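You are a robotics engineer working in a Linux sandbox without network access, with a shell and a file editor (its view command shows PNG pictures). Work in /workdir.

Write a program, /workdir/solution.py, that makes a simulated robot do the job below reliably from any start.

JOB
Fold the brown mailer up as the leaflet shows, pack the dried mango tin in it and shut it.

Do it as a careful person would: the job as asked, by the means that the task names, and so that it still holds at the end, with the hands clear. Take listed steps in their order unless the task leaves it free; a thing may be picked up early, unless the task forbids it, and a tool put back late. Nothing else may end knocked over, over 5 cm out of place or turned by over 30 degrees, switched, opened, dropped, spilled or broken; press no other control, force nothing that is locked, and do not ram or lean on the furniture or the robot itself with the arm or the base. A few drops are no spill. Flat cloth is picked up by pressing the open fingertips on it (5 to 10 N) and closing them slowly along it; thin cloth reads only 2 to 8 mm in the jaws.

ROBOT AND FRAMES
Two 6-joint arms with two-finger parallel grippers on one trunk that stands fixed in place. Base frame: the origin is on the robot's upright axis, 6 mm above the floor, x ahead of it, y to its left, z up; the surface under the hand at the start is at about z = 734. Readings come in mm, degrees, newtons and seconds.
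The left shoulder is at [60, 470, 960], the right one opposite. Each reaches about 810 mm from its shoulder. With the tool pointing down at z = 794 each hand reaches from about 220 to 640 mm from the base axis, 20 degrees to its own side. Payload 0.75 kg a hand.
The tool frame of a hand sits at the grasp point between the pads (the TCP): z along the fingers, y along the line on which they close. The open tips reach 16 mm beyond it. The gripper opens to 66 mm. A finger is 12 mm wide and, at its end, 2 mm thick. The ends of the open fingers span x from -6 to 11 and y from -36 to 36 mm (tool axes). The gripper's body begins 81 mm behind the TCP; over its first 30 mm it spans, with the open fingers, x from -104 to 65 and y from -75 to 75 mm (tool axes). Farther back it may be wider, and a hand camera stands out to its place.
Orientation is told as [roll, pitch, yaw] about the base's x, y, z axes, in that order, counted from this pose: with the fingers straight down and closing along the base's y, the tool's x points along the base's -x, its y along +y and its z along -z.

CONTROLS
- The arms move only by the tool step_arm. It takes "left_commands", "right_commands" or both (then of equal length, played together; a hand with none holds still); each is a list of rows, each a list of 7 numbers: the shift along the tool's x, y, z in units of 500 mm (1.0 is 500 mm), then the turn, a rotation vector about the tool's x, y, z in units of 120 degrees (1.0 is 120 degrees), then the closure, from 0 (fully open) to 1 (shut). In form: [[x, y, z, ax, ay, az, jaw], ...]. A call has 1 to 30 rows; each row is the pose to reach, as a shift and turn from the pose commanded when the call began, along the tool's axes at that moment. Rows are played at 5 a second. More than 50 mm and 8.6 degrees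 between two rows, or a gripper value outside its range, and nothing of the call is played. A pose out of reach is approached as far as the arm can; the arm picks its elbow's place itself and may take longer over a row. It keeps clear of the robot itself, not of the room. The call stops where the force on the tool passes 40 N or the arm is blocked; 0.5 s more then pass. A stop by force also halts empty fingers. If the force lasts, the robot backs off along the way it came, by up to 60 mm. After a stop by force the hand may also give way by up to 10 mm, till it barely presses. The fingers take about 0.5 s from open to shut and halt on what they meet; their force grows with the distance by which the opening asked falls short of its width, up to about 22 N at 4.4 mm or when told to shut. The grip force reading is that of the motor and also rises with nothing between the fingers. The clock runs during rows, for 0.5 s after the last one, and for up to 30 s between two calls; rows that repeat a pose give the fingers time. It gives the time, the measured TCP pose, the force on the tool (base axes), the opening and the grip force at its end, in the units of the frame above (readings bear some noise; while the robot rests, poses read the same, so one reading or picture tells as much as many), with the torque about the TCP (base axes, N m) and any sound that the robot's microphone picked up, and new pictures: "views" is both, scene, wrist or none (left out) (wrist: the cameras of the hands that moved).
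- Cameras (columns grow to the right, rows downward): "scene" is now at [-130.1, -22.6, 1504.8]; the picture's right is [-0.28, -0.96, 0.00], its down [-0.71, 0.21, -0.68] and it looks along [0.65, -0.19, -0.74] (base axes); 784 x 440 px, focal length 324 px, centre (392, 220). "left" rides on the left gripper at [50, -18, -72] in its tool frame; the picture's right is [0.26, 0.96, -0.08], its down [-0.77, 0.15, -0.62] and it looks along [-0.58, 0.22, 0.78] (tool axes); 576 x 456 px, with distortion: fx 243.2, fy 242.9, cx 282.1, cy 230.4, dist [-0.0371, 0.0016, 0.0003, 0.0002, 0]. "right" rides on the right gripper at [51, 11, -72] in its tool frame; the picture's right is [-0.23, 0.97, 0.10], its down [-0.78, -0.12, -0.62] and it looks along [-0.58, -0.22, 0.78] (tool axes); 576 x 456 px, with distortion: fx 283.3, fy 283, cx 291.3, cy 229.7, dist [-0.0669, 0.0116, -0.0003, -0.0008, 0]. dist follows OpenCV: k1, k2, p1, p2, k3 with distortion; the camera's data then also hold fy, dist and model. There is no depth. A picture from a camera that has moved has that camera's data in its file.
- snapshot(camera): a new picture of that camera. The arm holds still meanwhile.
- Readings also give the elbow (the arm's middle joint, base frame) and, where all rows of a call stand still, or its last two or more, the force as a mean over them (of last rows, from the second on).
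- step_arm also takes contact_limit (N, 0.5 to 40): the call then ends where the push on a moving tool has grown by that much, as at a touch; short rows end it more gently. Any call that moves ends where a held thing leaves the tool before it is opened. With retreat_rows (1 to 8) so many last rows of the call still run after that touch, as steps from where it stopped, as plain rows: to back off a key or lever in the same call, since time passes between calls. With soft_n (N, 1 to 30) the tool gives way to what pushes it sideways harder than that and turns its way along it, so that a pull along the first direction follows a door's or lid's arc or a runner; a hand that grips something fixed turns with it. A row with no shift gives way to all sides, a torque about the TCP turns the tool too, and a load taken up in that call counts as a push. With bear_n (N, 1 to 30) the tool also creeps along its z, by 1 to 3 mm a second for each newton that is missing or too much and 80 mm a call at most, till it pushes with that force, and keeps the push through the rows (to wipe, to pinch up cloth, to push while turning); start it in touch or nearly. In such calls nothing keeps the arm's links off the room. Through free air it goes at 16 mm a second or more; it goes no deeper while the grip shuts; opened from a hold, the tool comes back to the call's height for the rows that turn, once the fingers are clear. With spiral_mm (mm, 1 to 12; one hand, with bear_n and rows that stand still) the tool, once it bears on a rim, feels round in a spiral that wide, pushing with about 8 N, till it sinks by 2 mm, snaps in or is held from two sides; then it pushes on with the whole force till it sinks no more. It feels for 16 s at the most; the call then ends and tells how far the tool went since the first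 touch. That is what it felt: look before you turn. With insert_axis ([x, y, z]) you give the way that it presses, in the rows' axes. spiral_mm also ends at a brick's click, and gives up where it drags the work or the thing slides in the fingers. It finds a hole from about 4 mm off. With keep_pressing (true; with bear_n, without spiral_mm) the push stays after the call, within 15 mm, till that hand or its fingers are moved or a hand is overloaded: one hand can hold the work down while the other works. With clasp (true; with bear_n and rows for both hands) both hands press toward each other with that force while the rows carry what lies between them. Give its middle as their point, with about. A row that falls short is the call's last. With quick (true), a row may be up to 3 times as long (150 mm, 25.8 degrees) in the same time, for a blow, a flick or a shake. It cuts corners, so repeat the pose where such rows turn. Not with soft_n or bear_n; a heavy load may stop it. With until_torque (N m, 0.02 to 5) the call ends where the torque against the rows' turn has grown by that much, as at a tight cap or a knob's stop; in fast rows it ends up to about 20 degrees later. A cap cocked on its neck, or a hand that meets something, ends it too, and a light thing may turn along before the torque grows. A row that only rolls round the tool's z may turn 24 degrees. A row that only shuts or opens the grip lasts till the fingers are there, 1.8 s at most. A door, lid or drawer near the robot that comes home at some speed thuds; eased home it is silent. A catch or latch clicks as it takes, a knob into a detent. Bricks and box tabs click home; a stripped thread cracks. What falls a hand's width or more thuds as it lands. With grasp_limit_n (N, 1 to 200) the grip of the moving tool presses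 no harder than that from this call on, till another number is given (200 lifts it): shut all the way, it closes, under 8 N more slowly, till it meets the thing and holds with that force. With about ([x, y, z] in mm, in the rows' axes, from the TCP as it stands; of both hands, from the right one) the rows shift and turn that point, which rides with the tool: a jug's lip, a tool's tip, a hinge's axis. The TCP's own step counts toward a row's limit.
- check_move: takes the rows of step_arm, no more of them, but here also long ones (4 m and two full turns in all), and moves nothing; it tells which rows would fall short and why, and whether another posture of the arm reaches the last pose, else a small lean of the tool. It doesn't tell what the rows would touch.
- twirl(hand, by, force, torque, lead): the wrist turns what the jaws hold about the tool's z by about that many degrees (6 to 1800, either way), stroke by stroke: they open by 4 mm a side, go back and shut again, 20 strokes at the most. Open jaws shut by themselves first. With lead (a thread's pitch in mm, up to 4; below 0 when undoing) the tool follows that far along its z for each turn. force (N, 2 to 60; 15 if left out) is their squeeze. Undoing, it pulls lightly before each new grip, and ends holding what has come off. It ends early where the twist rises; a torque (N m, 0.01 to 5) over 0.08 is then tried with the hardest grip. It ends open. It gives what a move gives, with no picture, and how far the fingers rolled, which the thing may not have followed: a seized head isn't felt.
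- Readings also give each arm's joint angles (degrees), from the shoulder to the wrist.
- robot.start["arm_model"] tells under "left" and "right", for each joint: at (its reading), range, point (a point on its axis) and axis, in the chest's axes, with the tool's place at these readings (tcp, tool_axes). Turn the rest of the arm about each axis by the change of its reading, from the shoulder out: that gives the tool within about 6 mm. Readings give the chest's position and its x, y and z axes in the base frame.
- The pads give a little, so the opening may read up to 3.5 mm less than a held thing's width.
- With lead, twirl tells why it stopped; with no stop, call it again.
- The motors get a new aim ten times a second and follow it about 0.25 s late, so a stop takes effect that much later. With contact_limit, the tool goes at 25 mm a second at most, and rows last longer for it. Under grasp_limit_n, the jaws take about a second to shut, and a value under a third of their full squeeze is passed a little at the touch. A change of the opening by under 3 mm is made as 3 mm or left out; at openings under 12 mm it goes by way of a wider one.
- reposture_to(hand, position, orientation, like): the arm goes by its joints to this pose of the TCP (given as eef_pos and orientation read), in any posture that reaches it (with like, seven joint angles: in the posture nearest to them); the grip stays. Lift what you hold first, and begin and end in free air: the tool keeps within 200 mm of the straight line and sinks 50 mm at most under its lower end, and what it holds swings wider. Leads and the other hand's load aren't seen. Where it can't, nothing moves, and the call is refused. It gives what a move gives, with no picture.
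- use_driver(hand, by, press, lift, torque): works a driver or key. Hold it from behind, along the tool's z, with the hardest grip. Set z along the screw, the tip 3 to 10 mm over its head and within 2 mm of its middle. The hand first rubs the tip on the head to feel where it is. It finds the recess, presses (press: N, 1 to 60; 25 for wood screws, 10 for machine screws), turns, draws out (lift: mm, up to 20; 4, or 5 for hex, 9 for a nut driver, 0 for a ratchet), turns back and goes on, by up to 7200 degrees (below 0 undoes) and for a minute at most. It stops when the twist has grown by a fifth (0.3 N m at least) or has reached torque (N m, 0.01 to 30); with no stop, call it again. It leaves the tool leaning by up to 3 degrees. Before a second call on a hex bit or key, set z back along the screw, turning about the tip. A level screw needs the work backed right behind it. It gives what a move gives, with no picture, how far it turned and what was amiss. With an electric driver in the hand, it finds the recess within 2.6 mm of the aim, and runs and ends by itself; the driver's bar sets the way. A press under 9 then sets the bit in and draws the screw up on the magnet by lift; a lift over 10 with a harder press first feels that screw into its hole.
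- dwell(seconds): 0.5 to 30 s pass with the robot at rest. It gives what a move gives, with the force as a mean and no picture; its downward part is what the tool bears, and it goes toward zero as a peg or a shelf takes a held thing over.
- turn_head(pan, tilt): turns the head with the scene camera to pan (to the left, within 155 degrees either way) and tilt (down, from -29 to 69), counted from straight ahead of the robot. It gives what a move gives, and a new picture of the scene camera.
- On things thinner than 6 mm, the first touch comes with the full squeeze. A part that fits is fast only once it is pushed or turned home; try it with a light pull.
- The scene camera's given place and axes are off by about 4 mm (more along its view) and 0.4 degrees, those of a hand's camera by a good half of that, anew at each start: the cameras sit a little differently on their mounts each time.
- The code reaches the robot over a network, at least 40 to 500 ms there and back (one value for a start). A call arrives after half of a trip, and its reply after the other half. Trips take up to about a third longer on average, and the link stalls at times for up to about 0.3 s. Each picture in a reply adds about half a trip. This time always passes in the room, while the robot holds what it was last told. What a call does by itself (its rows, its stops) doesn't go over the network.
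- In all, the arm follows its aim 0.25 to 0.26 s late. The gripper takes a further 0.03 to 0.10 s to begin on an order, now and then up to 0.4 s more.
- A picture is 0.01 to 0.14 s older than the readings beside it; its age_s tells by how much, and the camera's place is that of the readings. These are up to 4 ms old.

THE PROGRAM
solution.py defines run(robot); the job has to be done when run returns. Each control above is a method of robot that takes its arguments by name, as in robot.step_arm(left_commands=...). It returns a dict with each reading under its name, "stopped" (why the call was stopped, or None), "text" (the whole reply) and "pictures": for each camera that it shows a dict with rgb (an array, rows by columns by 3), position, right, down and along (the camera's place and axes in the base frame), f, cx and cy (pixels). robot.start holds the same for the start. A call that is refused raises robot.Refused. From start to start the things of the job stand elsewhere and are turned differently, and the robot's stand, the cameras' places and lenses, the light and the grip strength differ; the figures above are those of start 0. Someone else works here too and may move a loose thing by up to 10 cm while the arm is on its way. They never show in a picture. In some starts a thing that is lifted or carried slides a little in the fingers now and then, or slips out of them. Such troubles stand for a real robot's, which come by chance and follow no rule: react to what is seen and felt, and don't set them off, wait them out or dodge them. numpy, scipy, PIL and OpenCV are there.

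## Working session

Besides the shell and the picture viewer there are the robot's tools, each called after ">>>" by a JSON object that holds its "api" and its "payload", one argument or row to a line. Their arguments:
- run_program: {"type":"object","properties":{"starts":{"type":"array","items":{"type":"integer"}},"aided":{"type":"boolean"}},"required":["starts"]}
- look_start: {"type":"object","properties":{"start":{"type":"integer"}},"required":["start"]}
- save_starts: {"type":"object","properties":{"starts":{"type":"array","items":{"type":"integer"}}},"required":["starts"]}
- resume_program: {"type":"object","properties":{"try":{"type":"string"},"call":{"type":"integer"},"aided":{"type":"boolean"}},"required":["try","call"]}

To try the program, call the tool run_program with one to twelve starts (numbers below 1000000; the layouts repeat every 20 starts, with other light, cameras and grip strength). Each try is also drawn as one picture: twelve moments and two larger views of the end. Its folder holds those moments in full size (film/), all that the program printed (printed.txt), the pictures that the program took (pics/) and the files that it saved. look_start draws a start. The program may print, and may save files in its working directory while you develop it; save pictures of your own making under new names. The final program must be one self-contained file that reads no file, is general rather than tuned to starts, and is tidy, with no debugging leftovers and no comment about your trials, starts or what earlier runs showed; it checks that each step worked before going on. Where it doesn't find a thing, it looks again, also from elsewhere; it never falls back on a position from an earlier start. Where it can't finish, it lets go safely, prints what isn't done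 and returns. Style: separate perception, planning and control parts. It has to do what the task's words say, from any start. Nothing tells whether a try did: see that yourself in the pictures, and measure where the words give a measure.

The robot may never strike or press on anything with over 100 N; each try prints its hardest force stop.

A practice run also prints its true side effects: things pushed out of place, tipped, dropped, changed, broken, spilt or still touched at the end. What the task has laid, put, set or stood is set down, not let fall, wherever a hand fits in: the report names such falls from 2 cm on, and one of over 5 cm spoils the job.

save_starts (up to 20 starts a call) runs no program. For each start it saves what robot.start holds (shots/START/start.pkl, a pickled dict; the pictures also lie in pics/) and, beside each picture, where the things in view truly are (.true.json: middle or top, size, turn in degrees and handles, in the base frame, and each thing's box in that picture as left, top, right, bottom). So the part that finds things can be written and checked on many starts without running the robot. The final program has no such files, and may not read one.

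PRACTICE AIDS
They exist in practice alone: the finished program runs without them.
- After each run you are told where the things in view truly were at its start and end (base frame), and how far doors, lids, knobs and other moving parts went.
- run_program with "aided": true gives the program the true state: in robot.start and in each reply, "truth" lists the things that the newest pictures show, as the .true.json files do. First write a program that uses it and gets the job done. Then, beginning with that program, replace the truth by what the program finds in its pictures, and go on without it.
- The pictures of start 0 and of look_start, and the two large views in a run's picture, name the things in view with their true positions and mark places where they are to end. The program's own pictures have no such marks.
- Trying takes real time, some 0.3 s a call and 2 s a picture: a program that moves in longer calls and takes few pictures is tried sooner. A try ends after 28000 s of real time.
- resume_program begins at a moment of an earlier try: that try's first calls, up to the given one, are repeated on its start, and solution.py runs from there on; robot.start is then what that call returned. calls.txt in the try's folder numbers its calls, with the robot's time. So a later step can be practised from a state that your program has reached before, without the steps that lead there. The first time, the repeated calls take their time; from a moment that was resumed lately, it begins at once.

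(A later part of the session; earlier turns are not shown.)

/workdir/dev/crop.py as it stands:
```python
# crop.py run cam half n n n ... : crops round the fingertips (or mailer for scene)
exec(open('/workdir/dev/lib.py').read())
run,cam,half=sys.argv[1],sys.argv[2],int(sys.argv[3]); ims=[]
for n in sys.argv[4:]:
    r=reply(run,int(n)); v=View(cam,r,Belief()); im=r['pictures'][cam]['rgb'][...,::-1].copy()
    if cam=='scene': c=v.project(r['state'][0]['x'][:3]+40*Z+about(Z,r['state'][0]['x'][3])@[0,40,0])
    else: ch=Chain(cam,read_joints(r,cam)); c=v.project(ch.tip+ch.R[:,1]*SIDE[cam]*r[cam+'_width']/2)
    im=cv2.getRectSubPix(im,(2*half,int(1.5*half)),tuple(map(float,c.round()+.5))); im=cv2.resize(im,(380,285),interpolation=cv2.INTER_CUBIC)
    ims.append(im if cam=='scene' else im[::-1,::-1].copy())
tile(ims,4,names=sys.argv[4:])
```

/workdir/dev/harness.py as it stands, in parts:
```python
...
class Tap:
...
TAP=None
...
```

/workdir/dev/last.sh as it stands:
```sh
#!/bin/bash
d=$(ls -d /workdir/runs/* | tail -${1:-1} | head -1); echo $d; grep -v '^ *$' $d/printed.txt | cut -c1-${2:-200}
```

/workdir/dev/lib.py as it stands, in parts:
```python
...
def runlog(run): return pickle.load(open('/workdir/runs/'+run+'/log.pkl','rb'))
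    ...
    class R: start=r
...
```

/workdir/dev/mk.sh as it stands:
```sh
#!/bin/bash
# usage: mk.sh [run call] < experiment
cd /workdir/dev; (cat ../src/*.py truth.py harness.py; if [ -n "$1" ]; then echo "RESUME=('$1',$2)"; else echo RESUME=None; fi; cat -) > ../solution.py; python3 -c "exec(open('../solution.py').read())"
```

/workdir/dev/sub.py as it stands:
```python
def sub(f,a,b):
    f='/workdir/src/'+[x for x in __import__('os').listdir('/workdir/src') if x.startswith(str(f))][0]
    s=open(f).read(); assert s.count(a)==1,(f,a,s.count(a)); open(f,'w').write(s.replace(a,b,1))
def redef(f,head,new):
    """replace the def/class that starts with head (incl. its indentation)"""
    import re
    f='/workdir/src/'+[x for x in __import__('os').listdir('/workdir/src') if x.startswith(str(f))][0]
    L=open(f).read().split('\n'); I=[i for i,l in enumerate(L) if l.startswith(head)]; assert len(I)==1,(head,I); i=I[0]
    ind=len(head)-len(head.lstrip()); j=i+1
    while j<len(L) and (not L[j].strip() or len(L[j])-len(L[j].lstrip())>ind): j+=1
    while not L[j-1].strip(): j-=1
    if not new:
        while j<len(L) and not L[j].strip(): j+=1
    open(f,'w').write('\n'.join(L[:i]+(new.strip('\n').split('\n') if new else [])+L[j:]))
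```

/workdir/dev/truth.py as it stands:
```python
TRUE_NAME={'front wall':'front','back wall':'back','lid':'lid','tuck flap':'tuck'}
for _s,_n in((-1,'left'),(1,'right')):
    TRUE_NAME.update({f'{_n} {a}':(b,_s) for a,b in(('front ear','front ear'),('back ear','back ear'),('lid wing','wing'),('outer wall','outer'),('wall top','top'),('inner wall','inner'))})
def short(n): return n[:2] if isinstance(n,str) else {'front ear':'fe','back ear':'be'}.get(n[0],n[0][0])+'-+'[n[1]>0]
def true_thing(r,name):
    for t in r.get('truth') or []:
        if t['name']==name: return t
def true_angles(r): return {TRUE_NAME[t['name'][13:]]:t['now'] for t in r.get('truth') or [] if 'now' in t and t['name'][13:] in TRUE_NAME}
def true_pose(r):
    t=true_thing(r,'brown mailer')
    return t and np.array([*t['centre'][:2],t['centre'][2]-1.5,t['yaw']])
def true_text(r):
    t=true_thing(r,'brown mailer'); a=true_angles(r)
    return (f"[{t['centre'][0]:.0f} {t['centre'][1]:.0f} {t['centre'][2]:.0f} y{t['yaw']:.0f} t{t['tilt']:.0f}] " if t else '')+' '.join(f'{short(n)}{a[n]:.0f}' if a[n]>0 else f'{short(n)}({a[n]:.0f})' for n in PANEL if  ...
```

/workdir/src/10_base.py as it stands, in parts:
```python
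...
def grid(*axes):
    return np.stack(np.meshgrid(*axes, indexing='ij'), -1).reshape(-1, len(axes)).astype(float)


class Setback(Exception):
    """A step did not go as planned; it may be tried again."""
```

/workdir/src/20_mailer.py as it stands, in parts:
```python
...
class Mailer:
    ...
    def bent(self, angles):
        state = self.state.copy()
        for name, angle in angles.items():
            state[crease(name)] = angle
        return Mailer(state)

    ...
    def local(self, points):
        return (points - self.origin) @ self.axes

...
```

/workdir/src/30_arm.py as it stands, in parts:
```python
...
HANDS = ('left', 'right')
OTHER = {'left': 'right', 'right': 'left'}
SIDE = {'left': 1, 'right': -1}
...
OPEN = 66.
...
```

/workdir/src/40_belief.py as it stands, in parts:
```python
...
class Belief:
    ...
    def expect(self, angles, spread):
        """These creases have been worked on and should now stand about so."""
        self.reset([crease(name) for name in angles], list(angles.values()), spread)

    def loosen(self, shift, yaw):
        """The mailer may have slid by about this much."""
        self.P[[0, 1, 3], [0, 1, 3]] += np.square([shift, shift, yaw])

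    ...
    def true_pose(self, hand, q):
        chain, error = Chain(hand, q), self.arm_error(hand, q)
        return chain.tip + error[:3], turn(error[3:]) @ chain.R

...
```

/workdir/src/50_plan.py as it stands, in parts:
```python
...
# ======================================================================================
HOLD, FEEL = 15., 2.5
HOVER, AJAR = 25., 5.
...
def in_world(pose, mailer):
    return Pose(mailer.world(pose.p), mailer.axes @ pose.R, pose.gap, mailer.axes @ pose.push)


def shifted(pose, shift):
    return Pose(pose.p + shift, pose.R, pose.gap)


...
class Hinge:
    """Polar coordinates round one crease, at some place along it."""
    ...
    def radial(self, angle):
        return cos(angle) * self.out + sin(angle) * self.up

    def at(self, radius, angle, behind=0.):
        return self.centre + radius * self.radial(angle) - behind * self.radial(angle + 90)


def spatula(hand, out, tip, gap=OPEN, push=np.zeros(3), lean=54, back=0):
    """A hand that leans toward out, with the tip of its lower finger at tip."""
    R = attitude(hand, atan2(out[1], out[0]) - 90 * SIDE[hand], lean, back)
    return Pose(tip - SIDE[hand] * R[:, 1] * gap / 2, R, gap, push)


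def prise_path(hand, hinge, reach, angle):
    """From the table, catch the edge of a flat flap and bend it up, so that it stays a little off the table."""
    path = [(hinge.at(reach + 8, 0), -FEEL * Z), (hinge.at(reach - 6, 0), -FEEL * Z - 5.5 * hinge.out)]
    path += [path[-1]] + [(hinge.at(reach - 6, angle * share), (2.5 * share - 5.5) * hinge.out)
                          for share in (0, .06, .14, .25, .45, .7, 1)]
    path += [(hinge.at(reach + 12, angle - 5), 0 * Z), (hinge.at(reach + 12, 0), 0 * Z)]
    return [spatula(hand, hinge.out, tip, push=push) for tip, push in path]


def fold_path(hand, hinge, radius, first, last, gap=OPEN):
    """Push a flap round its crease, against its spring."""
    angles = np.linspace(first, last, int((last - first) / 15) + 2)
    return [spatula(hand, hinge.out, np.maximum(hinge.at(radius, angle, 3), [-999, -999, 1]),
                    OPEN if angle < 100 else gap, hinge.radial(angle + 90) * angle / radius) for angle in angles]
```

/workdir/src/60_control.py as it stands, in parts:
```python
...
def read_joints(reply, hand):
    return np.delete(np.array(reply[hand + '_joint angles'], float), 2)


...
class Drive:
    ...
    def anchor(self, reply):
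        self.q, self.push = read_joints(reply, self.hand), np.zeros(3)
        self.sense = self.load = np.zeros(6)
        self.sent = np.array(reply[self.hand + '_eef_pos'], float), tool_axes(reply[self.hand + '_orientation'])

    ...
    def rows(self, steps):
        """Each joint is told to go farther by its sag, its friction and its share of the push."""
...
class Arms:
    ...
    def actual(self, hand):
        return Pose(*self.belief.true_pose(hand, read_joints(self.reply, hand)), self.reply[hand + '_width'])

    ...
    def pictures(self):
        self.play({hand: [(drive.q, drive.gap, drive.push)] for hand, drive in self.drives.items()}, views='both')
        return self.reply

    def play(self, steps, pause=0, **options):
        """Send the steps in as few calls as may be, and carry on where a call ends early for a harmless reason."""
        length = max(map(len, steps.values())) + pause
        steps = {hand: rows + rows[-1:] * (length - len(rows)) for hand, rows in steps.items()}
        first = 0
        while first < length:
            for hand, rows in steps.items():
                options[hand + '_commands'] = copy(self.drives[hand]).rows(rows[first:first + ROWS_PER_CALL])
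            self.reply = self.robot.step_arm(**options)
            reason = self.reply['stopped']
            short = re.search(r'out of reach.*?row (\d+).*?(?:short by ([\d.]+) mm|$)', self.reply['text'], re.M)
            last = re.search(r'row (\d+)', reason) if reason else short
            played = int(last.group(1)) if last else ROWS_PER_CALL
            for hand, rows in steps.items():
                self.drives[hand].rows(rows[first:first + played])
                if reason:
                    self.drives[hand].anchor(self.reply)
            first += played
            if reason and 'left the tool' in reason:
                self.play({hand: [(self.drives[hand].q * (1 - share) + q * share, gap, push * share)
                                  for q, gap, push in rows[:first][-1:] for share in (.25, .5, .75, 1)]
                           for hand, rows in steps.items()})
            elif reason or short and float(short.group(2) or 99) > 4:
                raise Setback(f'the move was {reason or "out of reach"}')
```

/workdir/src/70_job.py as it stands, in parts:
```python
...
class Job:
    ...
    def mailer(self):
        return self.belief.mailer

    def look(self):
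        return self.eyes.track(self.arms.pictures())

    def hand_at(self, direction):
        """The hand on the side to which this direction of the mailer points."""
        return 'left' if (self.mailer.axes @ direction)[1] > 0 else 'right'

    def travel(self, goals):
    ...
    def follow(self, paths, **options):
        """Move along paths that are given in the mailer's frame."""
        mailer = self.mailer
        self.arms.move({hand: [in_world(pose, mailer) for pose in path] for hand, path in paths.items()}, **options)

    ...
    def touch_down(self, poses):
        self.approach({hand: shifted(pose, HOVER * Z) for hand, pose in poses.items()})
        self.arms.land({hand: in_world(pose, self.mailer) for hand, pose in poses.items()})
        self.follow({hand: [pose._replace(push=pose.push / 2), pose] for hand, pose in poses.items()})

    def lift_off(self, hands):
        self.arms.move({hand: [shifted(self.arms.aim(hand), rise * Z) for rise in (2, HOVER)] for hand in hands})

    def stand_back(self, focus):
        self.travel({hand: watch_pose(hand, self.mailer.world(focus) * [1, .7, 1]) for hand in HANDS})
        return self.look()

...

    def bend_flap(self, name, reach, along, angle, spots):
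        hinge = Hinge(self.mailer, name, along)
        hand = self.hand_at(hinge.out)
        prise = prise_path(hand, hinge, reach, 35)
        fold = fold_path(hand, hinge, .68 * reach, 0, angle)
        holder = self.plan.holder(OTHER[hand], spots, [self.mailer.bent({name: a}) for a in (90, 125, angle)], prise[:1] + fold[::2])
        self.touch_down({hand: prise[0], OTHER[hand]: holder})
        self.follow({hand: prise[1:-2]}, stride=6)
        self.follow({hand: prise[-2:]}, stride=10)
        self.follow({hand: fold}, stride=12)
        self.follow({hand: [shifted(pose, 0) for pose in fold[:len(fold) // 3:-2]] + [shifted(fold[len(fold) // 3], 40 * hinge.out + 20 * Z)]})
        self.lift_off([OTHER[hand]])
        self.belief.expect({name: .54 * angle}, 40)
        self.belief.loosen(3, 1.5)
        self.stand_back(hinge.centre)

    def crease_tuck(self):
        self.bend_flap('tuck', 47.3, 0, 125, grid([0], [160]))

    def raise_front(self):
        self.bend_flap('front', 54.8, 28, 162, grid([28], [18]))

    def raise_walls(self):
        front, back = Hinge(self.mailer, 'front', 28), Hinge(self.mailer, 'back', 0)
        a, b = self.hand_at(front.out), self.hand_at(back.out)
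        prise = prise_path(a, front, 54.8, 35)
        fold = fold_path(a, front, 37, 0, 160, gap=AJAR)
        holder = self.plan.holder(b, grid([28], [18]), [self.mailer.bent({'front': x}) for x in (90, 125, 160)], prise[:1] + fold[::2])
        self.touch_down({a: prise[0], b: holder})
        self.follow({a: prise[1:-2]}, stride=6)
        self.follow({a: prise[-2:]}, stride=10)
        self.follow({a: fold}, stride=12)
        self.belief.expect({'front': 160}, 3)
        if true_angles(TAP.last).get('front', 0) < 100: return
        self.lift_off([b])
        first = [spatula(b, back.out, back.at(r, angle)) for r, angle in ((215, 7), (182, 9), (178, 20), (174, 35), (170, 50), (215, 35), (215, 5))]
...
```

```bash
cd /workdir; for i in 0 1 2 3 4 5; do echo == $i; grep -v '^ *$' runs/036_start$i/printed.txt | grep -v ' look q' | cut -c1-150 | grep -v '^    \|File' | sed 's/  */ /g'; done
```

```text
== 0
#21 54s dragged | [401 -40 735 y14 t0] 
tuck 54 4 6 1 in [-1. 0.1] up [-3.1 8.7] edge lift 7.3 slip 1.3 moved [ 0. -3. 0.]
tuck 54 4 6 10 in [-0.7 0.4] up [-1.6 8.4] edge lift 7.4 slip 0.6 moved [0. 0. 0.]
 ! 37 stopped in row 3 (left hand): the force on the tool passed its limit at 49 N (the readings are from after the stop); the commanded pose is now
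<run_path>.Setback: the move was stopped in row 3 (left hand): the force on the tool passed its limit at 49 N (the readings are from after the stop); 
== 1
#32 85s dragged | [379 72 738 y176 t0] 
tuck 54 4 6 1 in [-1.3 -0.3] up [-2.8 9.2] edge lift 8.5 slip 1.0 moved [0. 2. 0.]
tuck 54 4 6 10 in [-1.6 -0.4] up [-2.3 8.3] edge lift 8.2 slip 0.5 moved [1. 0. 0.]
tuck 35 4 6 10 in [-1.5 -1.3] up [-10.8 10.6] edge lift 0.0 slip 11.9 moved [-1. 1. 0.]
tuck 20 4 6 10 in [-1.4 -1.5] up [-1.9 4.5] edge lift 6.1 slip -0.2 moved [0. 0. 0.]
tuck 35 4 4 10 in [-0.1 -0.8] up [-13.4 13. ] edge lift 0.5 slip 13.3 moved [0. 0. 0.]
tuck 35 3 8 1 in [-2.4 -0.7] up [-17.9 11. ] edge lift 0.2 slip 11.5 moved [1. 0. 0.]
front 54 4 6 1 in [-0.4 -0.6] up [-1.2 8.9] edge lift 8.4 slip 1.1 moved [0. 0. 0.]
front 54 4 6 10 in [-0.8 0. ] up [-2.3 8.7] edge lift 8.2 slip 0.5 moved [0. 0. 0.]
front 35 4 6 10 in [-1.7 -0.9] up [-18.4 12. ] edge lift 0.7 slip 12.2 moved [ 0. -1. 0.]
front 20 4 6 10 in [-1.6 -1.3] up [-1.7 4.2] edge lift 5.7 slip -0.2 moved [0. 0. 0.]
front 35 4 4 10 in [-0.2 -0.5] up [-15.2 12.1] edge lift 0.6 slip 12.0 moved [0. 0. 0.]
front 35 3 8 1 in [-2.1 -0.4] up [-13.3 10.1] edge lift 0.1 slip 10.4 moved [0. 0. 0.]
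== 2
#30 66s dragged | [415 66 751 y-178 t0] 
tuck 54 4 6 1 in [2.5 0. ] up [0.5 7.7] edge lift 7.5 slip 0.2 moved [0. 1. 0.]
tuck 54 4 6 10 in [ 0.8 -0.7] up [-1. 7.] edge lift 6.7 slip 1.1 moved [0. 0. 0.]
tuck 35 4 6 10 in [ 0.2 -1.7] up [-5.5 7. ] edge lift 0.2 slip 8.5 moved [0. 0. 0.]
tuck 20 4 6 10 in [-0.8 -1.5] up [-1.3 3.6] edge lift 5.6 slip -0.6 moved [0. 1. 0.]
tuck 35 4 4 10 in [ 4.4 -0.6] up [-1.7 6.5] edge lift 6.1 slip 1.0 moved [0. 0. 0.]
tuck 35 3 8 1 in [-0.9 -0.6] up [-29.1 9.7] edge lift 0.8 slip 9.4 moved [0. 0. 0.]
front 54 4 6 1 in [2.3 0.2] up [0.1 7.6] edge lift 7.1 slip 0.3 moved [0. 0. 0.]
front 54 4 6 10 in [1.8 0.5] up [-15.9 10.9] edge lift 0.7 slip 9.7 moved [ 0. -1. 0.]
 ! 83 stopped in row 3 (left hand): the force on the tool passed its limit at 40 N (the readings are from after the stop); the commanded pose is now
<run_path>.Setback: the move was stopped in row 3 (left hand): the force on the tool passed its limit at 40 N (the readings are from after the stop); 
== 3
#21 58s dragged | [408 -50 740 y4 t0] 
tuck 54 4 6 1 in [3.7 0.3] up [-0.4 8.7] edge lift 7.9 slip 0.5 moved [0. 0. 0.]
tuck 54 4 6 10 in [ 3.2 -0.2] up [-2.2 7.3] edge lift 6.1 slip 1.4 moved [0. 0. 0.]
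 ! 37 stopped in row 3 (left hand): the force on the tool passed its limit at 40 N (the readings are from after the stop); the commanded pose is now
<run_path>.Setback: the move was stopped in row 3 (left hand): the force on the tool passed its limit at 40 N (the readings are from after the stop); 
== 4
#29 63s dragged | [413 -63 744 y-4 t0] 
tuck 54 4 6 1 in [1.9 0.5] up [1. 8.1] edge lift 6.7 slip 0.9 moved [ 0. -2. 0.]
tuck 54 4 6 10 in [0.7 0.5] up [-1.3 8.4] edge lift 7.2 slip 0.7 moved [0. 0. 0.]
tuck 35 4 6 10 in [ 1.7 -0.1] up [-0.6 4.6] edge lift 5.4 slip -0.7 moved [0. 0. 0.]
tuck 20 4 6 10 in [-0.7 -0.9] up [-1.2 3.9] edge lift 5.4 slip -0.6 moved [0. 0. 0.]
tuck 35 4 4 10 in [ 4.5 -0.7] up [-18.2 10.3] edge lift 0.8 slip 10.2 moved [0. 0. 0.]
tuck 35 3 8 1 in [-0. -0.9] up [-0.7 4.2] edge lift 5.2 slip -0.2 moved [ 0. -1. 0.]
front 54 4 6 1 in [2.5 0.3] up [-17.1 9.9] edge lift 0.5 slip 9.1 moved [0. 0. 0.]
front 54 4 6 10 in [2.5 0.1] up [-1.1 7.7] edge lift 6.4 slip 1.2 moved [0. 0. 0.]
front 35 4 6 10 in [ 1.5 -0.7] up [-4.3 6.9] edge lift 0.6 slip 7.0 moved [0. 0. 0.]
front 20 4 6 10 in [-1.4 -0.4] up [-2. 3.8] edge lift 4.8 slip -0.6 moved [0. 0. 0.]
front 35 4 4 10 in [ 4. -0.1] up [-14.6 10.3] edge lift 1.0 slip 9.5 moved [0. 1. 0.]
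front 35 3 8 1 in [-1.2 0.1] up [-1.3 5.2] edge lift 5.3 slip -0.3 moved [0. 0. 0.]
== 5
#23 62s dragged | [414 -59 748 y-4 t0] 
tuck 54 4 6 1 in [3.9 0.1] up [-1.5 8.7] edge lift 7.3 slip 1.3 moved [ 0. -1. 0.]
tuck 54 4 6 10 in [ 4. -0.3] up [-1.6 7.4] edge lift 6.5 slip 1.2 moved [0. 0. 0.]
tuck 35 4 6 10 in [ 4.6 -0.9] up [-21.2 9.8] edge lift 0.7 slip 10.0 moved [0. 0. 0.]
tuck 20 4 6 10 in [-1.1 -1.9] up [-1.8 4.7] edge lift 6.5 slip 0.1 moved [-1. 0. 0.]
tuck 35 4 4 10 in [ 7.3 -0.9] up [-16.7 9.7] edge lift 0.7 slip 9.9 moved [ 0. -1. 0.]
tuck 35 3 8 1 in [-1.6 -1. ] up [-1.9 4.6] edge lift 4.9 slip 0.8 moved [0. 0. 0.]
front 54 4 6 1 in [0.9 0.5] up [0.1 8.2] edge lift 7.7 slip 0.0 moved [0. 1. 0.]
front 54 4 6 10 in [-1. 0.4] up [-1.5 7.3] edge lift 6.5 slip 0.5 moved [0. 0. 0.]
front 35 4 6 10 in [-0.9 -0.7] up [-21.7 10.5] edge lift 1.1 slip 10.0 moved [0. 1. 0.]
front 20 4 6 10 in [-1.2 -1.6] up [-2.2 1.7] edge lift 3.3 slip -0.1 moved [0. 0. 0.]
front 35 4 4 10 in [ 3.5 -0.6] up [-17.7 10. ] edge lift 0.8 slip 9.8 moved [0. 0. 0.]
front 35 3 8 1 in [-1.8 -0.7] up [-1.8 3.6] edge lift 4.5 slip -0.2 moved [0. 0. 0.]
```

```bash
cd /workdir; python3 - <<'E'
exec(open('/workdir/dev/lib.py').read())
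for run,ns in (('036_start0',range(28,38)),('036_start2',(81,82,83))):
    L=runlog(run)
    for n in ns:
        r=L[n]; print(n,r['left_joint angles'],r['left_wrist_force'],r['left_eef_pos'],r['right_wrist_force'],r['right_eef_pos'],len(r['call'][1].get('left_commands',[])))
    print(L[ns[-1]]['stopped']); print(np.array(L[ns[-1]]['call'][1]['left_commands'])*[500,500,500,120,120,120,1])
E
```

```text
28 [24.6, 30.1, 0.0, 138.0, 116.5, 46.0, -75.9] [1.7, 6.9, -8.9] [329.7, 205.3, 773.5] [-0.6, 0.1, 21.1] [364.5, 105.9, 749.5] 6
29 [26.5, 29.3, 0.0, 137.5, 117.2, 45.2, -74.7] [2.6, -2.1, -6.7] [328.8, 195.7, 778.6] [1.1, 0.3, 19.4] [364.4, 106.0, 749.5] 10
30 [26.5, 29.2, 0.0, 137.5, 117.1, 45.2, -74.5] [1.9, -1.4, -6.2] [328.6, 195.6, 779.0] [0.8, 1.4, 19.9] [364.4, 106.0, 749.5] 1
31 [22.8, 32.1, 0.0, 138.6, 115.4, 47.9, -77.2] [-6.1, 6.0, 13.2] [323.7, 213.7, 764.7] [1.2, 3.4, 17.6] [364.6, 105.9, 749.5] 5
32 [24.3, 32.0, 0.0, 137.3, 116.8, 46.5, -76.3] [-6.3, 13.2, 10.6] [330.7, 206.2, 765.0] [0.5, 0.3, 20.0] [364.5, 105.9, 749.4] 3
33 [24.7, 30.0, 0.0, 137.7, 116.1, 45.4, -75.1] [1.8, 6.9, -9.3] [330.8, 205.1, 773.2] [-0.6, -0.9, 21.5] [364.7, 105.6, 749.4] 15
34 [26.4, 29.0, 0.0, 137.1, 116.1, 44.9, -73.4] [3.0, -1.5, -6.1] [329.6, 195.1, 780.0] [1.4, 1.3, 20.2] [364.6, 105.6, 749.5] 10
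35 [26.4, 29.0, 0.0, 137.1, 116.1, 44.9, -73.3] [3.8, -1.3, -5.9] [329.6, 195.1, 780.0] [1.2, 0.1, 18.5] [364.6, 105.6, 749.5] 1
36 [31.9, 25.1, 0.0, 132.7, 95.6, 23.1, -47.1] [-8.1, 8.9, 17.8] [334.0, 207.4, 761.9] [1.0, 2.8, 19.0] [364.8, 105.6, 749.4] 5
37 [32.2, 25.2, 0.0, 132.0, 94.6, 22.6, -43.9] [1.3, -2.7, 0.2] [336.8, 204.9, 762.3] [3.1, 2.4, -0.4] [365.0, 106.1, 750.0] 3
stopped in row 3 (left hand): the force on the tool passed its limit at 49 N (the readings are from after the stop); the commanded pose is now the measured one
[[  1.51  -6.01   2.91   0.12   0.19   0.28   0.  ]
 [  2.84 -12.54   5.8    0.39   0.3    0.59   0.  ]
 [  4.26 -19.09   8.67   0.65   0.41   0.89   0.  ]]
81 [26.4, 32.1, 0.0, 119.4, 93.0, 44.4, -51.3] [3.1, -1.9, -5.2] [380.7, 154.6, 796.9] [2.7, 3.0, 19.2] [394.1, 36.1, 768.7] 1
82 [31.6, 29.4, 0.0, 115.6, 64.1, 30.7, -20.1] [-5.4, 7.1, 15.1] [381.2, 165.2, 780.1] [3.4, 4.0, 15.6] [394.2, 35.9, 768.8] 5
83 [31.9, 30.0, 0.0, 114.2, 62.9, 30.7, -16.2] [2.4, -2.0, 1.3] [385.5, 160.4, 780.2] [-1.3, -1.0, 3.7] [394.1, 36.0, 768.9] 3
stopped in row 3 (left hand): the force on the tool passed its limit at 40 N (the readings are from after the stop); the commanded pose is now the measured one
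[[ -0.75 -10.53   3.02   0.36  -0.14   0.66   0.  ]
 [  2.2  -17.87   6.76   0.52   0.11   1.08   0.  ]
 [  5.27 -25.23  10.47   0.69   0.34   1.5    0.  ]]
```

```bash
cd /workdir; python3 - <<'E'
exec(open('/workdir/dev/sub.py').read())
sub(50,'HOLD, FEEL = 15., 2.5','HOLD, FEEL = 16., 4.')
redef(50,'def prise_path','''
def prise_paths(hand, hinge, reach, angle, lean):
    """Slide along the table against a flat flap's edge; lift it by friction; let go, and lean so as to get under it."""
    def pose(radius, angle, down=0., inward=6., lean=lean):
        return spatula(hand, hinge.out, hinge.at(radius, angle), push=-down * Z - inward * hinge.out, lean=lean)

    lift = [pose(reach - 4, 2 * share - 1, FEEL * (1 - share)) for share in np.linspace(.2, 1, 6) ** 2]
    lift += [pose(reach - 4, angle * share, inward=6 - 2 * share) for share in (.06, .1, .16, .24, .35, .5, .75, 1)]
    return ([pose(reach + 9, 0, FEEL, 0), pose(reach - 4, -1, FEEL)], lift,
            [pose(reach + 14, angle - 5, inward=0), pose(reach + 16, 12, inward=0, lean=54)])
''')
sub(60,'''                self.drives[hand].rows(rows[first:first + played])
                if reason:
                    self.drives[hand].anchor(self.reply)
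''','''                self.drives[hand].rows(rows[first:first + played])
            for hand in HANDS if reason else ():
                self.drives[hand].anchor(self.reply)
''')
redef(70,'    def bend_flap','''
    def prise(self, hand, name, hinge, reach, holder):
        """With the other hand holding the blank down, bend a flat flap so that it stays off the table."""
        for attempt, lean in enumerate((20, 10, 54, 20)):
            slide, lift, leave = prise_paths(hand, hinge, reach, 35, lean)
            self.touch_down({hand: slide[0]} if attempt else {hand: slide[0], OTHER[hand]: holder})
            self.follow({hand: slide[1:]}, stride=3)
            self.follow({hand: lift}, stride=6)
            self.follow({hand: leave}, stride=10)
            self.belief.expect({name: 10}, 8)
            self.belief.loosen(2, 1)
            self.look()
            if self.mailer[name] > 5:
                return
        raise Setback('the flap does not come off the table')

    def bend_flap(self, name, reach, along, angle, spots):
        hinge = Hinge(self.mailer, name, along)
        hand = self.hand_at(hinge.out)
        fold = fold_path(hand, hinge, .68 * reach, 0, angle, AJAR)
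        holder = self.plan.holder(OTHER[hand], spots, [self.mailer.bent({name: a}) for a in (90, 125, angle)], prise_paths(hand, hinge, reach, 35, 10)[0] + fold[::2])
        self.prise(hand, name, hinge, reach, holder)
        self.follow({hand: [spatula(hand, hinge.out, hinge.at(reach + 12, 0))] + fold}, stride=12)
        return hand, hinge, fold
''')
redef(70,'    def crease_tuck','''
    def crease_tuck(self):
        hand, hinge, fold = self.bend_flap('tuck', 47.3, 0, 125, grid([0], [160]))
        self.follow({hand: [shifted(pose, 0) for pose in fold[:len(fold) // 3:-2]] + [shifted(fold[len(fold) // 3], 40 * hinge.out + 20 * Z)]})
        self.lift_off([OTHER[hand]])
        self.belief.expect({'tuck': 62}, 40)
        self.belief.loosen(3, 1.5)
        self.stand_back(hinge.centre)
''')
redef(70,'    def raise_front','')
redef(70,'    def raise_walls','''
    def raise_walls(self):
        a, front, _ = self.bend_flap('front', 54.8, 28, 160, grid([28], [18]))
        self.belief.expect({'front': 160}, 3)
        self.lift_off([OTHER[a]])
''')
E
dev/mk.sh 036_start0 21 <<'E'
def main(j):
    j.crease_tuck(); Tap.verbose=1; j.raise_walls(); Tap.verbose=2
    self=j
    front, back = Hinge(self.mailer, 'front', 28), Hinge(self.mailer, 'back', 0)
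    a, b = self.hand_at(front.out), self.hand_at(back.out)
    first = [spatula(b, back.out, back.at(r, angle)) for r, angle in ((215, 7), (182, 9), (178, 20), (174, 35), (170, 50), (215, 35), (215, 5))]
    self.travel({b: in_world(shifted(first[0], 20 * Z), self.mailer)})
    for pose in first:
        self.follow({b: [pose]}, stride=15)
    for r, angle, gap in ((150, 3, OPEN), (148, 15, OPEN), (145, 30, AJAR), (140, 50, AJAR), (130, 70, AJAR), (110, 85, AJAR), (75, 90, AJAR), (38, 85, AJAR)):
        self.follow({b: [spatula(b, back.out, back.at(r, angle), gap)]}, stride=15)
    fold = fold_path(b, back, 38, 100, 160, gap=AJAR)
    for pose in fold:
        self.follow({b: [pose]}, stride=12)
    self.arms.pictures()
    self.follow({b: [spatula(b, back.out, back.at(38, 110, 3), AJAR), spatula(b, back.out, back.at(60, 35), AJAR), spatula(b, back.out, back.at(130, 20), AJAR)]})
    self.follow({a: [spatula(a, front.out, front.at(38, 110, 3), AJAR), spatula(a, front.out, front.at(70, 45), AJAR)]})
    self.belief.expect({'front': 88, 'back': 88, 'lid': -20}, 15)
    self.belief.expect({'tuck': 60}, 10)
    self.belief.loosen(3, 1.5)
    self.stand_back(0 * X)
E
```

```text
(no output)
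```

>>> {"api": "resume_program", "payload": {
  "try": "036_start0",
  "call": 21,
  "aided": true
}}

```text
start 0: the program ran to its end; ended at 124 s after 32 calls; force stops 0; side effects: mailer lid is still touched; picture: runs/037_start0/film.png
truly, at the start (base frame, mm): brown mailer middle [366.0, 130.0, 735.0], turned 48.0 degrees; dried mango tin middle [428.0, -286.0, 751.0], turned -156.0 degrees; brown mailer inside top [363.0, 133.0, 737.0], turned 48.0 degrees; brown mailer right outer wall middle [444.0, 217.0, 735.0], turned to -0.0 degrees (shut 90.0, open 0.0); brown mailer right wall top middle [464.0, 240.0, 735.0], turned to 0.0 degrees (shut 90.0, open 0.0); brown mailer right back ear middle [380.0, 268.0, 735.0], turned to 0.0 degrees (shut 90.0, open 0.0); brown mailer right inner wall middle [484.0, 261.0, 735.0], turned to 0.0 degrees (shut 90.0, open 0.0); brown mailer right front ear middle [501.0, 159.0, 735.0], turned to -0.0 degrees (shut 90.0, open 0.0); brown mailer back wall middle [304.0, 185.0, 735.0], turned to -0.0 degrees (shut 90.0, open 0.0); brown mailer front wall middle [427.0, 75.0, 735.0], turned to 0.0 degrees (shut 90.0, open 0.0); brown mailer right lid wing middle [308.0, 314.0, 735.0], turned to 0.0 degrees (shut 90.0, open 0.0); brown mailer lid middle [243.0, 240.0, 735.0], turned to -0.0 degrees (shut 90.0, open 0.0); brown mailer left front ear middle [351.0, -8.0, 735.0], turned to -0.0 degrees (shut 90.0, open 0.0); brown mailer left outer wall middle [287.0, 42.0, 735.0], turned to -0.0 degrees (shut 90.0, open 0.0); brown mailer left back ear middle [230.0, 101.0, 735.0], turned to 0.0 degrees (shut 90.0, open 0.0); brown mailer left inner wall middle [247.0, -2.0, 735.0], turned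 to 0.0 degrees (shut 90.0, open 0.0)
truly, at the end (base frame, mm): brown mailer middle [401.0, -41.0, 735.0], turned 13.0 degrees; dried mango tin middle [504.0, -368.0, 751.0], turned -156.0 degrees; brown mailer inside top [400.0, -37.0, 737.0], turned 13.0 degrees; brown mailer lid middle [364.0, 119.0, 735.0], turned to 0.0 degrees (shut 90.0, open 0.0); brown mailer tuck flap middle [346.0, 195.0, 735.0], turned to 0.0 degrees (shut 90.0, open 0.0); brown mailer back wall middle [382.0, 40.0, 735.0], turned to -0.0 degrees (shut 90.0, open 0.0); brown mailer left lid wing middle [267.0, 98.0, 735.0], turned to 0.2 degrees (shut 90.0, open 0.0); brown mailer right lid wing middle [460.0, 143.0, 735.0], turned to 0.1 degrees (shut 90.0, open 0.0); brown mailer left back ear middle [273.0, 13.0, 735.0], turned to 0.2 degrees (shut 90.0, open 0.0); brown mailer right back ear middle [492.0, 64.0, 735.0], turned to 0.1 degrees (shut 90.0, open 0.0); brown mailer left outer wall middle [287.0, -68.0, 735.0], turned to 0.1 degrees (shut 90.0, open 0.0); brown mailer right outer wall middle [515.0, -15.0, 735.0], turned to 0.0 degrees (shut 90.0, open 0.0); brown mailer left wall top middle [257.0, -75.0, 735.0], turned to -0.0 degrees (shut 90.0, open 0.0); brown mailer right wall top middle [545.0, -8.0, 735.0], turned to -0.0 degrees (shut 90.0, open 0.0); brown mailer left inner wall middle [229.0, -81.0, 735.0], turned to -0.0 degrees (shut 90.0, open 0.0); brown mailer right inner wall middle [573.0, -1.0, 735.0], turned to -0.0 degrees (shut 90.0, open 0.0)
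truly, parts that move: brown mailer right outer wall turns from 90 (shut) to 0 (open) degrees: -0 at the start, -0 to -0 on the way, 0 at the end; brown mailer right wall top turns from 90 (shut) to 0 (open) degrees: 0 at the start, 0 to 0 on the way, -0 at the end; brown mailer right back ear turns from 90 (shut) to 0 (open) degrees: 0 at the start, 0 to 0.1 on the way, 0.1 at the end; brown mailer right inner wall turns from 90 (shut) to 0 (open) degrees: 0 at the start, 0 to 0 on the way, -0 at the end; brown mailer right front ear turns from 90 (shut) to 0 (open) degrees: -0 at the start, -0 to -0 on the way, 0 at the end; brown mailer back wall turns from 90 (shut) to 0 (open) degrees: -0 at the start, -0 to -0 on the way, -0 at the end; brown mailer front wall turns from 90 (shut) to 0 (open) degrees: 0 at the start, 0 to 0 on the way, -0 at the end; brown mailer right lid wing turns from 90 (shut) to 0 (open) degrees: 0 at the start, 0 to 0.1 on the way, 0.1 at the end
```

```bash
cd /workdir; dev/last.sh
```

```text
/workdir/runs/037_start0
#23 59s look q0.92 [394 -44 736 y13]  | [401 -40 735 y14 t0] 
#29 72s look q0.92 [394 -44 736 y13]  | [401 -40 735 y13 t0] 
#31 78s look q0.91 [394 -44 736 y13]  | [401 -40 735 y13 t0] 
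#37 91s look q0.92 [394 -44 736 y13]  | [401 -40 735 y13 t0] 
#39 94s look q0.91 [394 -44 736 y13]  | [401 -40 735 y13 t0] 
#45 106s look q0.92 [394 -45 736 y13]  | [401 -41 735 y13 t0] 
#47 110s look q0.92 [394 -45 736 y13]  | [401 -41 735 y13 t0] 
#53 123s look q0.93 [394 -46 736 y13]  | [401 -41 735 y13 t0] 
  File "solution.py", line 1551, in main
    j.crease_tuck(); Tap.verbose=1; j.raise_walls(); Tap.verbose=2
  File "solution.py", line 1448, in crease_tuck
    hand, hinge, fold = self.bend_flap('tuck', 47.3, 0, 125, grid([0], [160]))
  File "solution.py", line 1443, in bend_flap
    self.prise(hand, name, hinge, reach, holder)
  File "solution.py", line 1436, in prise
    raise Setback('the flap does not come off the table')
<run_path>.Setback: the flap does not come off the table
```

```bash
cd /workdir; cat > dev/tr.py <<'E'
# tr.py run hand a b : lower/outer fingertip in the mailer's frame, per call
exec(open('/workdir/dev/lib.py').read())
run,h=sys.argv[1],sys.argv[2]; L=runlog(run)
for n in range(int(sys.argv[3]),int(sys.argv[4])+1):
    r=L[n]; B=Belief(); B.x=r['state'][0]['x']; m=B.mailer; p,R=B.true_pose(h,read_joints(r,h)); d=r['state'][1][h]; pa,Ra=B.true_pose(h,d['q'])
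    print(n,len(r.get('call',(0,{}))[1].get(h+'_commands',[])),'tip',m.local(p+SIDE[h]*R[:,1]*r[h+'_width']/2).round(1),'aim',m.local(pa+SIDE[h]*Ra[:,1]*d['gap']/2).round(1),'F',(np.array(r[h+'_wrist_force'])@m.axes).round(),'q5 %.0f'%read_joints(r,h)[4],true_text(r))
E
python3 dev/tr.py 037_start0 left 24 53 | sed 's/  */ /g'
```

```text
24 4 tip [ 0.8 274.3 1.5] aim [ -0.1 275.2 -1.2] F [-4. 4. 7.] q5 18 [401 -39 735 y13 t0] 
25 6 tip [ -0.4 276.6 1.6] aim [ 0. 275.3 2. ] F [ 0. 2. 12.] q5 17 [401 -39 735 y13 t0] 
26 5 tip [ 0.3 266.1 1.7] aim [ 0. 262.3 1.2] F [-6. 16. 13.] q5 18 [401 -39 735 y13 t0] 
27 16 tip [ -0.1 248.8 31.1] aim [ 0. 254.4 26.8] F [-0. 1. -5.] q5 22 [401 -40 735 y13 t0] 
28 7 tip [ 2.6 277.1 15.8] aim [ 0. 280.9 15.1] F [ 1. -1. 3.] q5 46 [401 -40 735 y13 t0] 
29 1 tip [ 1.5 278.2 15.4] aim [ -0.4 282.1 14.6] F [ 1. -2. 1.] q5 46 [401 -40 735 y13 t0] 
30 14 tip [ 1.1 271.9 27.7] aim [ 0. 275.3 27. ] F [ 1. -0. 2.] q5 30 [401 -40 735 y13 t0] 
31 1 tip [ 0.4 272.6 27.1] aim [ -0.3 275.7 27. ] F [ 1. -1. 3.] q5 30 [401 -40 735 y13 t0] 
32 4 tip [ 0.6 274. 1.7] aim [ -0. 275.1 -1.8] F [-4. 6. 17.] q5 26 [401 -40 735 y13 t0] 
33 2 tip [ 0.2 274.2 1.4] aim [ 0. 275.3 2. ] F [ 3. -4. 7.] q5 26 [401 -40 735 y13 t0] 
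34 5 tip [ -1.7 265.9 1.3] aim [ 0. 262.3 1.2] F [-6. 14. 13.] q5 28 [401 -40 735 y13 t0] 
35 16 tip [ -1.6 247.6 29.8] aim [ 0. 254.4 26.8] F [-1. 0. -4.] q5 31 [401 -40 735 y13 t0] 
36 9 tip [ 0.9 278.5 16.2] aim [ 0. 280.9 15.1] F [ 2. -3. 2.] q5 47 [401 -40 735 y13 t0] 
37 1 tip [ 0.8 278.9 16.3] aim [ 0.1 281.1 15.1] F [ 3. -1. 3.] q5 47 [401 -40 735 y13 t0] 
38 1 tip [ 2.1 273.5 28.6] aim [ 0. 275.3 27. ] F [-1. 2. -5.] q5 45 [401 -40 735 y13 t0] 
39 1 tip [ 2.3 273.1 28.6] aim [ 0.2 274.9 27. ] F [-1. 1. -4.] q5 45 [401 -40 735 y13 t0] 
40 4 tip [ 0.4 274.6 2.3] aim [ -0. 275.3 -1.9] F [-6. 11. 18.] q5 48 [401 -40 735 y13 t0] 
41 2 tip [ 0.6 274.5 3. ] aim [ -0. 275.3 2. ] F [ 1. -3. 6.] q5 48 [401 -40 735 y13 t0] 
42 5 tip [ 8.4 264.9 2.5] aim [ 0. 262.3 1.2] F [-4. 16. 18.] q5 46 [401 -41 735 y13 t0] 
43 16 tip [ -0.9 248.4 31.6] aim [ 0. 254.4 26.8] F [-1. 1. -5.] q5 44 [401 -41 735 y13 t0] 
44 4 tip [ 2.8 279.4 16.1] aim [ -0. 280.9 15.1] F [ 1. -1. 2.] q5 47 [401 -41 735 y13 t0] 
45 1 tip [ 2.4 280.4 16.4] aim [ -0.3 282.2 15.1] F [ 2. -1. 2.] q5 47 [401 -41 735 y13 t0] 
46 11 tip [ 0.8 276.2 26.6] aim [ 0. 275.3 27. ] F [-0. 1. 2.] q5 21 [401 -41 735 y13 t0] 
47 1 tip [ -0.4 275.7 25.8] aim [ -0.3 274.8 26.8] F [-1. 1. 2.] q5 21 [401 -41 735 y13 t0] 
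48 4 tip [ 0.7 274.6 1.7] aim [ 0. 275.3 -2. ] F [-5. 10. 18.] q5 18 [401 -41 735 y13 t0] 
49 2 tip [ 0.5 274.8 1.7] aim [ 0. 275.3 2. ] F [ 1. -3. 5.] q5 18 [401 -41 735 y13 t0] 
50 5 tip [ -0.6 265.3 1.4] aim [ 0. 262.3 1.2] F [-7. 16. 15.] q5 19 [401 -41 735 y13 t0] 
51 16 tip [ -1.3 248.3 30.6] aim [ 0. 254.4 26.8] F [ 1. 1. -5.] q5 22 [401 -41 735 y13 t0] 
52 7 tip [ 1.2 278.5 15.1] aim [ 0. 280.9 15.1] F [ 2. -1. 2.] q5 46 [401 -41 735 y13 t0] 
53 1 tip [ 1.8 278.4 15.7] aim [ 0.2 281.4 15.1] F [ 1. -2. 2.] q5 47 [401 -41 735 y13 t0] 
```

```bash
cd /workdir; dev/mk.sh 037_start0 26 <<'E'
def main(j):
    h=Hinge(j.mailer,'tuck',0); a='left'; reach=47.3
    slide,lift,leave=prise_paths(a,h,reach,35,20)
    def tip(s):
        p=j.arms.actual(a); t=j.mailer.local(p.p+SIDE[a]*p.R[:,1]*p.gap/2)-h.centre; th=true_angles(TAP.last)['tuck']
        print(TAP.n,s,'angle',th,'r %.1f'%(t@h.radial(th)-reach),'n %.1f'%(t@h.radial(th+90)),'F',(np.array(TAP.last[a+'_wrist_force'])@j.mailer.axes).round(1))
    tip('start')
    j.follow({a:lift[:6]},stride=6,views='wrist'); tip('eased')
    for p in lift[6:]:
        j.follow({a:[p]},stride=6,views='wrist'); tip('lift')
E
```

```text
(no output)
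```

>>> {"api": "resume_program", "payload": {
  "try": "037_start0",
  "call": 26,
  "aided": true
}}

```text
start 0: the program ran to its end; ended at 77 s after 9 calls; force stops 0; side effects: mailer lid is still touched; picture: runs/038_start0/film.png
truly, at the start (base frame, mm): brown mailer middle [366.0, 130.0, 735.0], turned 48.0 degrees; dried mango tin middle [428.0, -286.0, 751.0], turned -156.0 degrees; brown mailer inside top [363.0, 133.0, 737.0], turned 48.0 degrees; brown mailer right outer wall middle [444.0, 217.0, 735.0], turned to -0.0 degrees (shut 90.0, open 0.0); brown mailer right wall top middle [464.0, 240.0, 735.0], turned to 0.0 degrees (shut 90.0, open 0.0); brown mailer right back ear middle [380.0, 268.0, 735.0], turned to 0.0 degrees (shut 90.0, open 0.0); brown mailer right inner wall middle [484.0, 261.0, 735.0], turned to 0.0 degrees (shut 90.0, open 0.0); brown mailer right front ear middle [501.0, 159.0, 735.0], turned to -0.0 degrees (shut 90.0, open 0.0); brown mailer back wall middle [304.0, 185.0, 735.0], turned to -0.0 degrees (shut 90.0, open 0.0); brown mailer front wall middle [427.0, 75.0, 735.0], turned to 0.0 degrees (shut 90.0, open 0.0); brown mailer right lid wing middle [308.0, 314.0, 735.0], turned to 0.0 degrees (shut 90.0, open 0.0); brown mailer lid middle [243.0, 240.0, 735.0], turned to -0.0 degrees (shut 90.0, open 0.0); brown mailer left front ear middle [351.0, -8.0, 735.0], turned to -0.0 degrees (shut 90.0, open 0.0); brown mailer left outer wall middle [287.0, 42.0, 735.0], turned to -0.0 degrees (shut 90.0, open 0.0); brown mailer left back ear middle [230.0, 101.0, 735.0], turned to 0.0 degrees (shut 90.0, open 0.0); brown mailer left inner wall middle [247.0, -2.0, 735.0], turned to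 0.0 degrees (shut 90.0, open 0.0)
truly, at the end (base frame, mm): brown mailer middle [401.0, -40.0, 735.0], turned 13.0 degrees; dried mango tin middle [504.0, -368.0, 751.0], turned -156.0 degrees; brown mailer inside top [400.0, -36.0, 737.0], turned 13.0 degrees; brown mailer lid middle [363.0, 120.0, 735.0], turned to 0.0 degrees (shut 90.0, open 0.0); brown mailer tuck flap middle [345.0, 196.0, 735.0], turned to 0.0 degrees (shut 90.0, open 0.0); brown mailer back wall middle [382.0, 41.0, 735.0], turned to -0.0 degrees (shut 90.0, open 0.0); brown mailer left lid wing middle [267.0, 99.0, 735.0], turned to 0.2 degrees (shut 90.0, open 0.0); brown mailer right lid wing middle [459.0, 144.0, 735.0], turned to 0.1 degrees (shut 90.0, open 0.0); brown mailer left back ear middle [273.0, 14.0, 735.0], turned to 0.2 degrees (shut 90.0, open 0.0); brown mailer right back ear middle [491.0, 65.0, 735.0], turned to 0.1 degrees (shut 90.0, open 0.0); brown mailer left outer wall middle [287.0, -67.0, 735.0], turned to 0.1 degrees (shut 90.0, open 0.0); brown mailer right outer wall middle [515.0, -13.0, 735.0], turned to 0.0 degrees (shut 90.0, open 0.0); brown mailer left wall top middle [257.0, -74.0, 735.0], turned to -0.0 degrees (shut 90.0, open 0.0); brown mailer right wall top middle [544.0, -6.0, 735.0], turned to -0.0 degrees (shut 90.0, open 0.0); brown mailer left inner wall middle [229.0, -80.0, 735.0], turned to -0.0 degrees (shut 90.0, open 0.0); brown mailer right inner wall middle [573.0, 1.0, 735.0], turned to -0.0 degrees (shut 90.0, open 0.0)
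truly, parts that move: brown mailer right outer wall turns from 90 (shut) to 0 (open) degrees: -0 at the start, -0 to -0 on the way, 0 at the end; brown mailer right wall top turns from 90 (shut) to 0 (open) degrees: 0 at the start, 0 to 0 on the way, -0 at the end; brown mailer right back ear turns from 90 (shut) to 0 (open) degrees: 0 at the start, 0 to 0.1 on the way, 0.1 at the end; brown mailer right inner wall turns from 90 (shut) to 0 (open) degrees: 0 at the start, 0 to 0 on the way, -0 at the end; brown mailer right front ear turns from 90 (shut) to 0 (open) degrees: -0 at the start, -0 to -0 on the way, 0 at the end; brown mailer back wall turns from 90 (shut) to 0 (open) degrees: -0 at the start, -0 to -0 on the way, -0 at the end; brown mailer front wall turns from 90 (shut) to 0 (open) degrees: 0 at the start, 0 to 0 on the way, -0 at the end; brown mailer right lid wing turns from 90 (shut) to 0 (open) degrees: 0 at the start, 0 to 0.1 on the way, 0.1 at the end
```

```bash
cd /workdir; dev/last.sh
```

```text
/workdir/runs/038_start0
26 start angle 0.0 r -0.2 n -0.6 F [-5.8 17.  14. ]
27 eased angle 0.6 r -0.8 n -0.6 F [ 1.6  7.9 -6.3]
28 lift angle 1.0 r -1.1 n -0.3 F [ 0.5  7.7 -6.3]
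29 lift angle 1.0 r -1.1 n -0.3 F [-0.   7.3 -7.1]
30 lift angle 3.1 r -1.0 n -0.3 F [ 0.   7.1 -7. ]
31 lift angle 5.9 r -0.9 n -0.1 F [ 0.2  7.8 -7.9]
32 lift angle 9.4 r -0.8 n -0.6 F [-0.1  7.5 -8.8]
33 lift angle 0.0 r -14.0 n 16.8 F [-0.8 -0.1 -3.4]
34 lift angle 0.0 r -15.9 n 22.9 F [-1.1  0.2 -5.3]
35 lift angle 0.0 r -18.4 n 29.9 F [ 0.   0.2 -4.4]
```

```bash
cd /workdir; python3 dev/crop.py 038_start0 left 110 27 31 32 33
```

```text
(no output)
```

View /tmp/m.png

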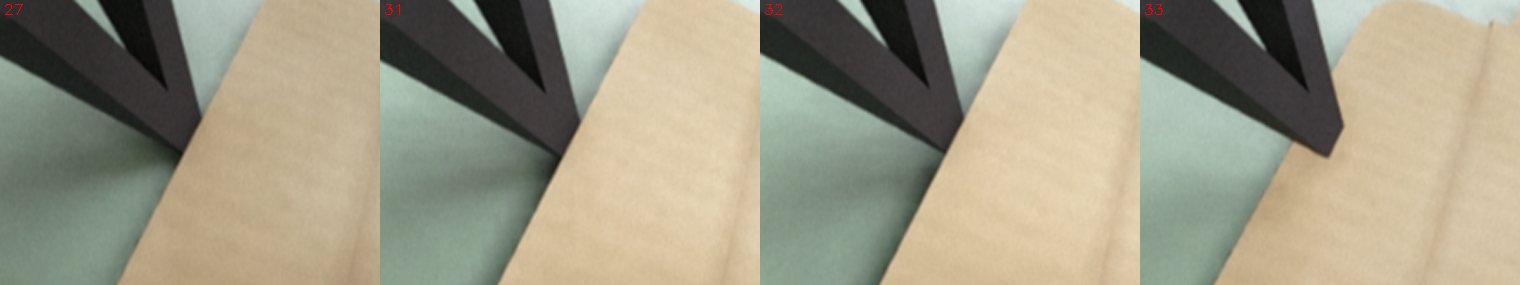

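```bash
cd /workdir; ls runs | tail -22 | tr '\n' ' '; echo; python3 dev/tr.py 028_start0 left 26 30 | sed 's/  */ /g'; python3 - <<'E'
exec(open('/workdir/dev/lib.py').read())
for run in sorted(os.listdir('runs')):
    if not os.path.exists(f'runs/{run}/log.pkl') or run>'036': continue
    L=runlog(run); 
    try:
        out=[]; last={}
        for n in sorted(L):
            a=true_angles(L[n])
            for k in ('tuck','front'):
                if k in a and abs(a[k]-last.get(k,0))>.7: out.append(f'{n}:{k[0]}{a[k]:.0f}'); last[k]=a[k]
        if out: print(run,' '.join(out))
    except Exception as e: print(run,'x')
E
```

```text
025_start10 025_start11 025_start7 025_start8 026_start0 027_start0 028_start0 029_start0 030_start0 031_start0 032_start0 033_start0 034_start0 035_start0 036_start0 036_start1 036_start2 036_start3 036_start4 036_start5 037_start0 038_start0 
26 4 tip [ -1.6 277. 2.6] aim [ -0. 275.3 1.9] F [-10. 19. 30.] q5 48 [402 -37 735 y13 t0] 
27 4 tip [ -0.8 276.9 2.3] aim [ 0. 247.3 33.3] F [-3. 2. 7.] q5 48 [402 -37 735 y13 t0] 
28 9 tip [ 5.7 261.1 27. ] aim [ -0. 278.3 3.9] F [-4. 18. -0.] q5 42 [403 -40 735 y12 t0] tu30
29 6 tip [ 0.3 277. 4.5] aim [ 0. 203. 29.9] F [ 0. -1. 3.] q5 47 [403 -40 735 y12 t0] tu11
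30 12 tip [ 2.8 205.8 28.5] aim [ 0. 285. 41.1] F [-1. 9. 5.] q5 39 [403 -40 735 y12 t0] tu123
007_start19 x
007_start22 x
007_start4 x
008_start5 x
009_start5 x
010_start5 x
011_start5 x
012_start5 x
014_start0 x
016_start5 x
017_start5 x
018_start5 x
019_start5 x
020_start5 x
021_start5 x
022_start5 x
023_start5 x
026_start0 28:t8 29:t-0 30:t11 39:f8 40:f-0 41:f6
028_start0 28:t30 29:t11 30:t123 31:t62
029_start0 34:t62 59:t57 67:t51
030_start0 41:f1 43:f3 45:f5 47:f8
031_start0 34:t62 39:f4 41:f132
032_start0 34:t62 46:f1 58:t59 66:t52
033_start0 44:f4 45:f-0 56:f5 57:f-0 64:f5 65:f0 68:f4 69:f-0 72:f4 73:f1
034_start0 34:t62
035_start0 41:f3 42:f-0 47:f1 48:f-0 53:f1 54:f-0
```

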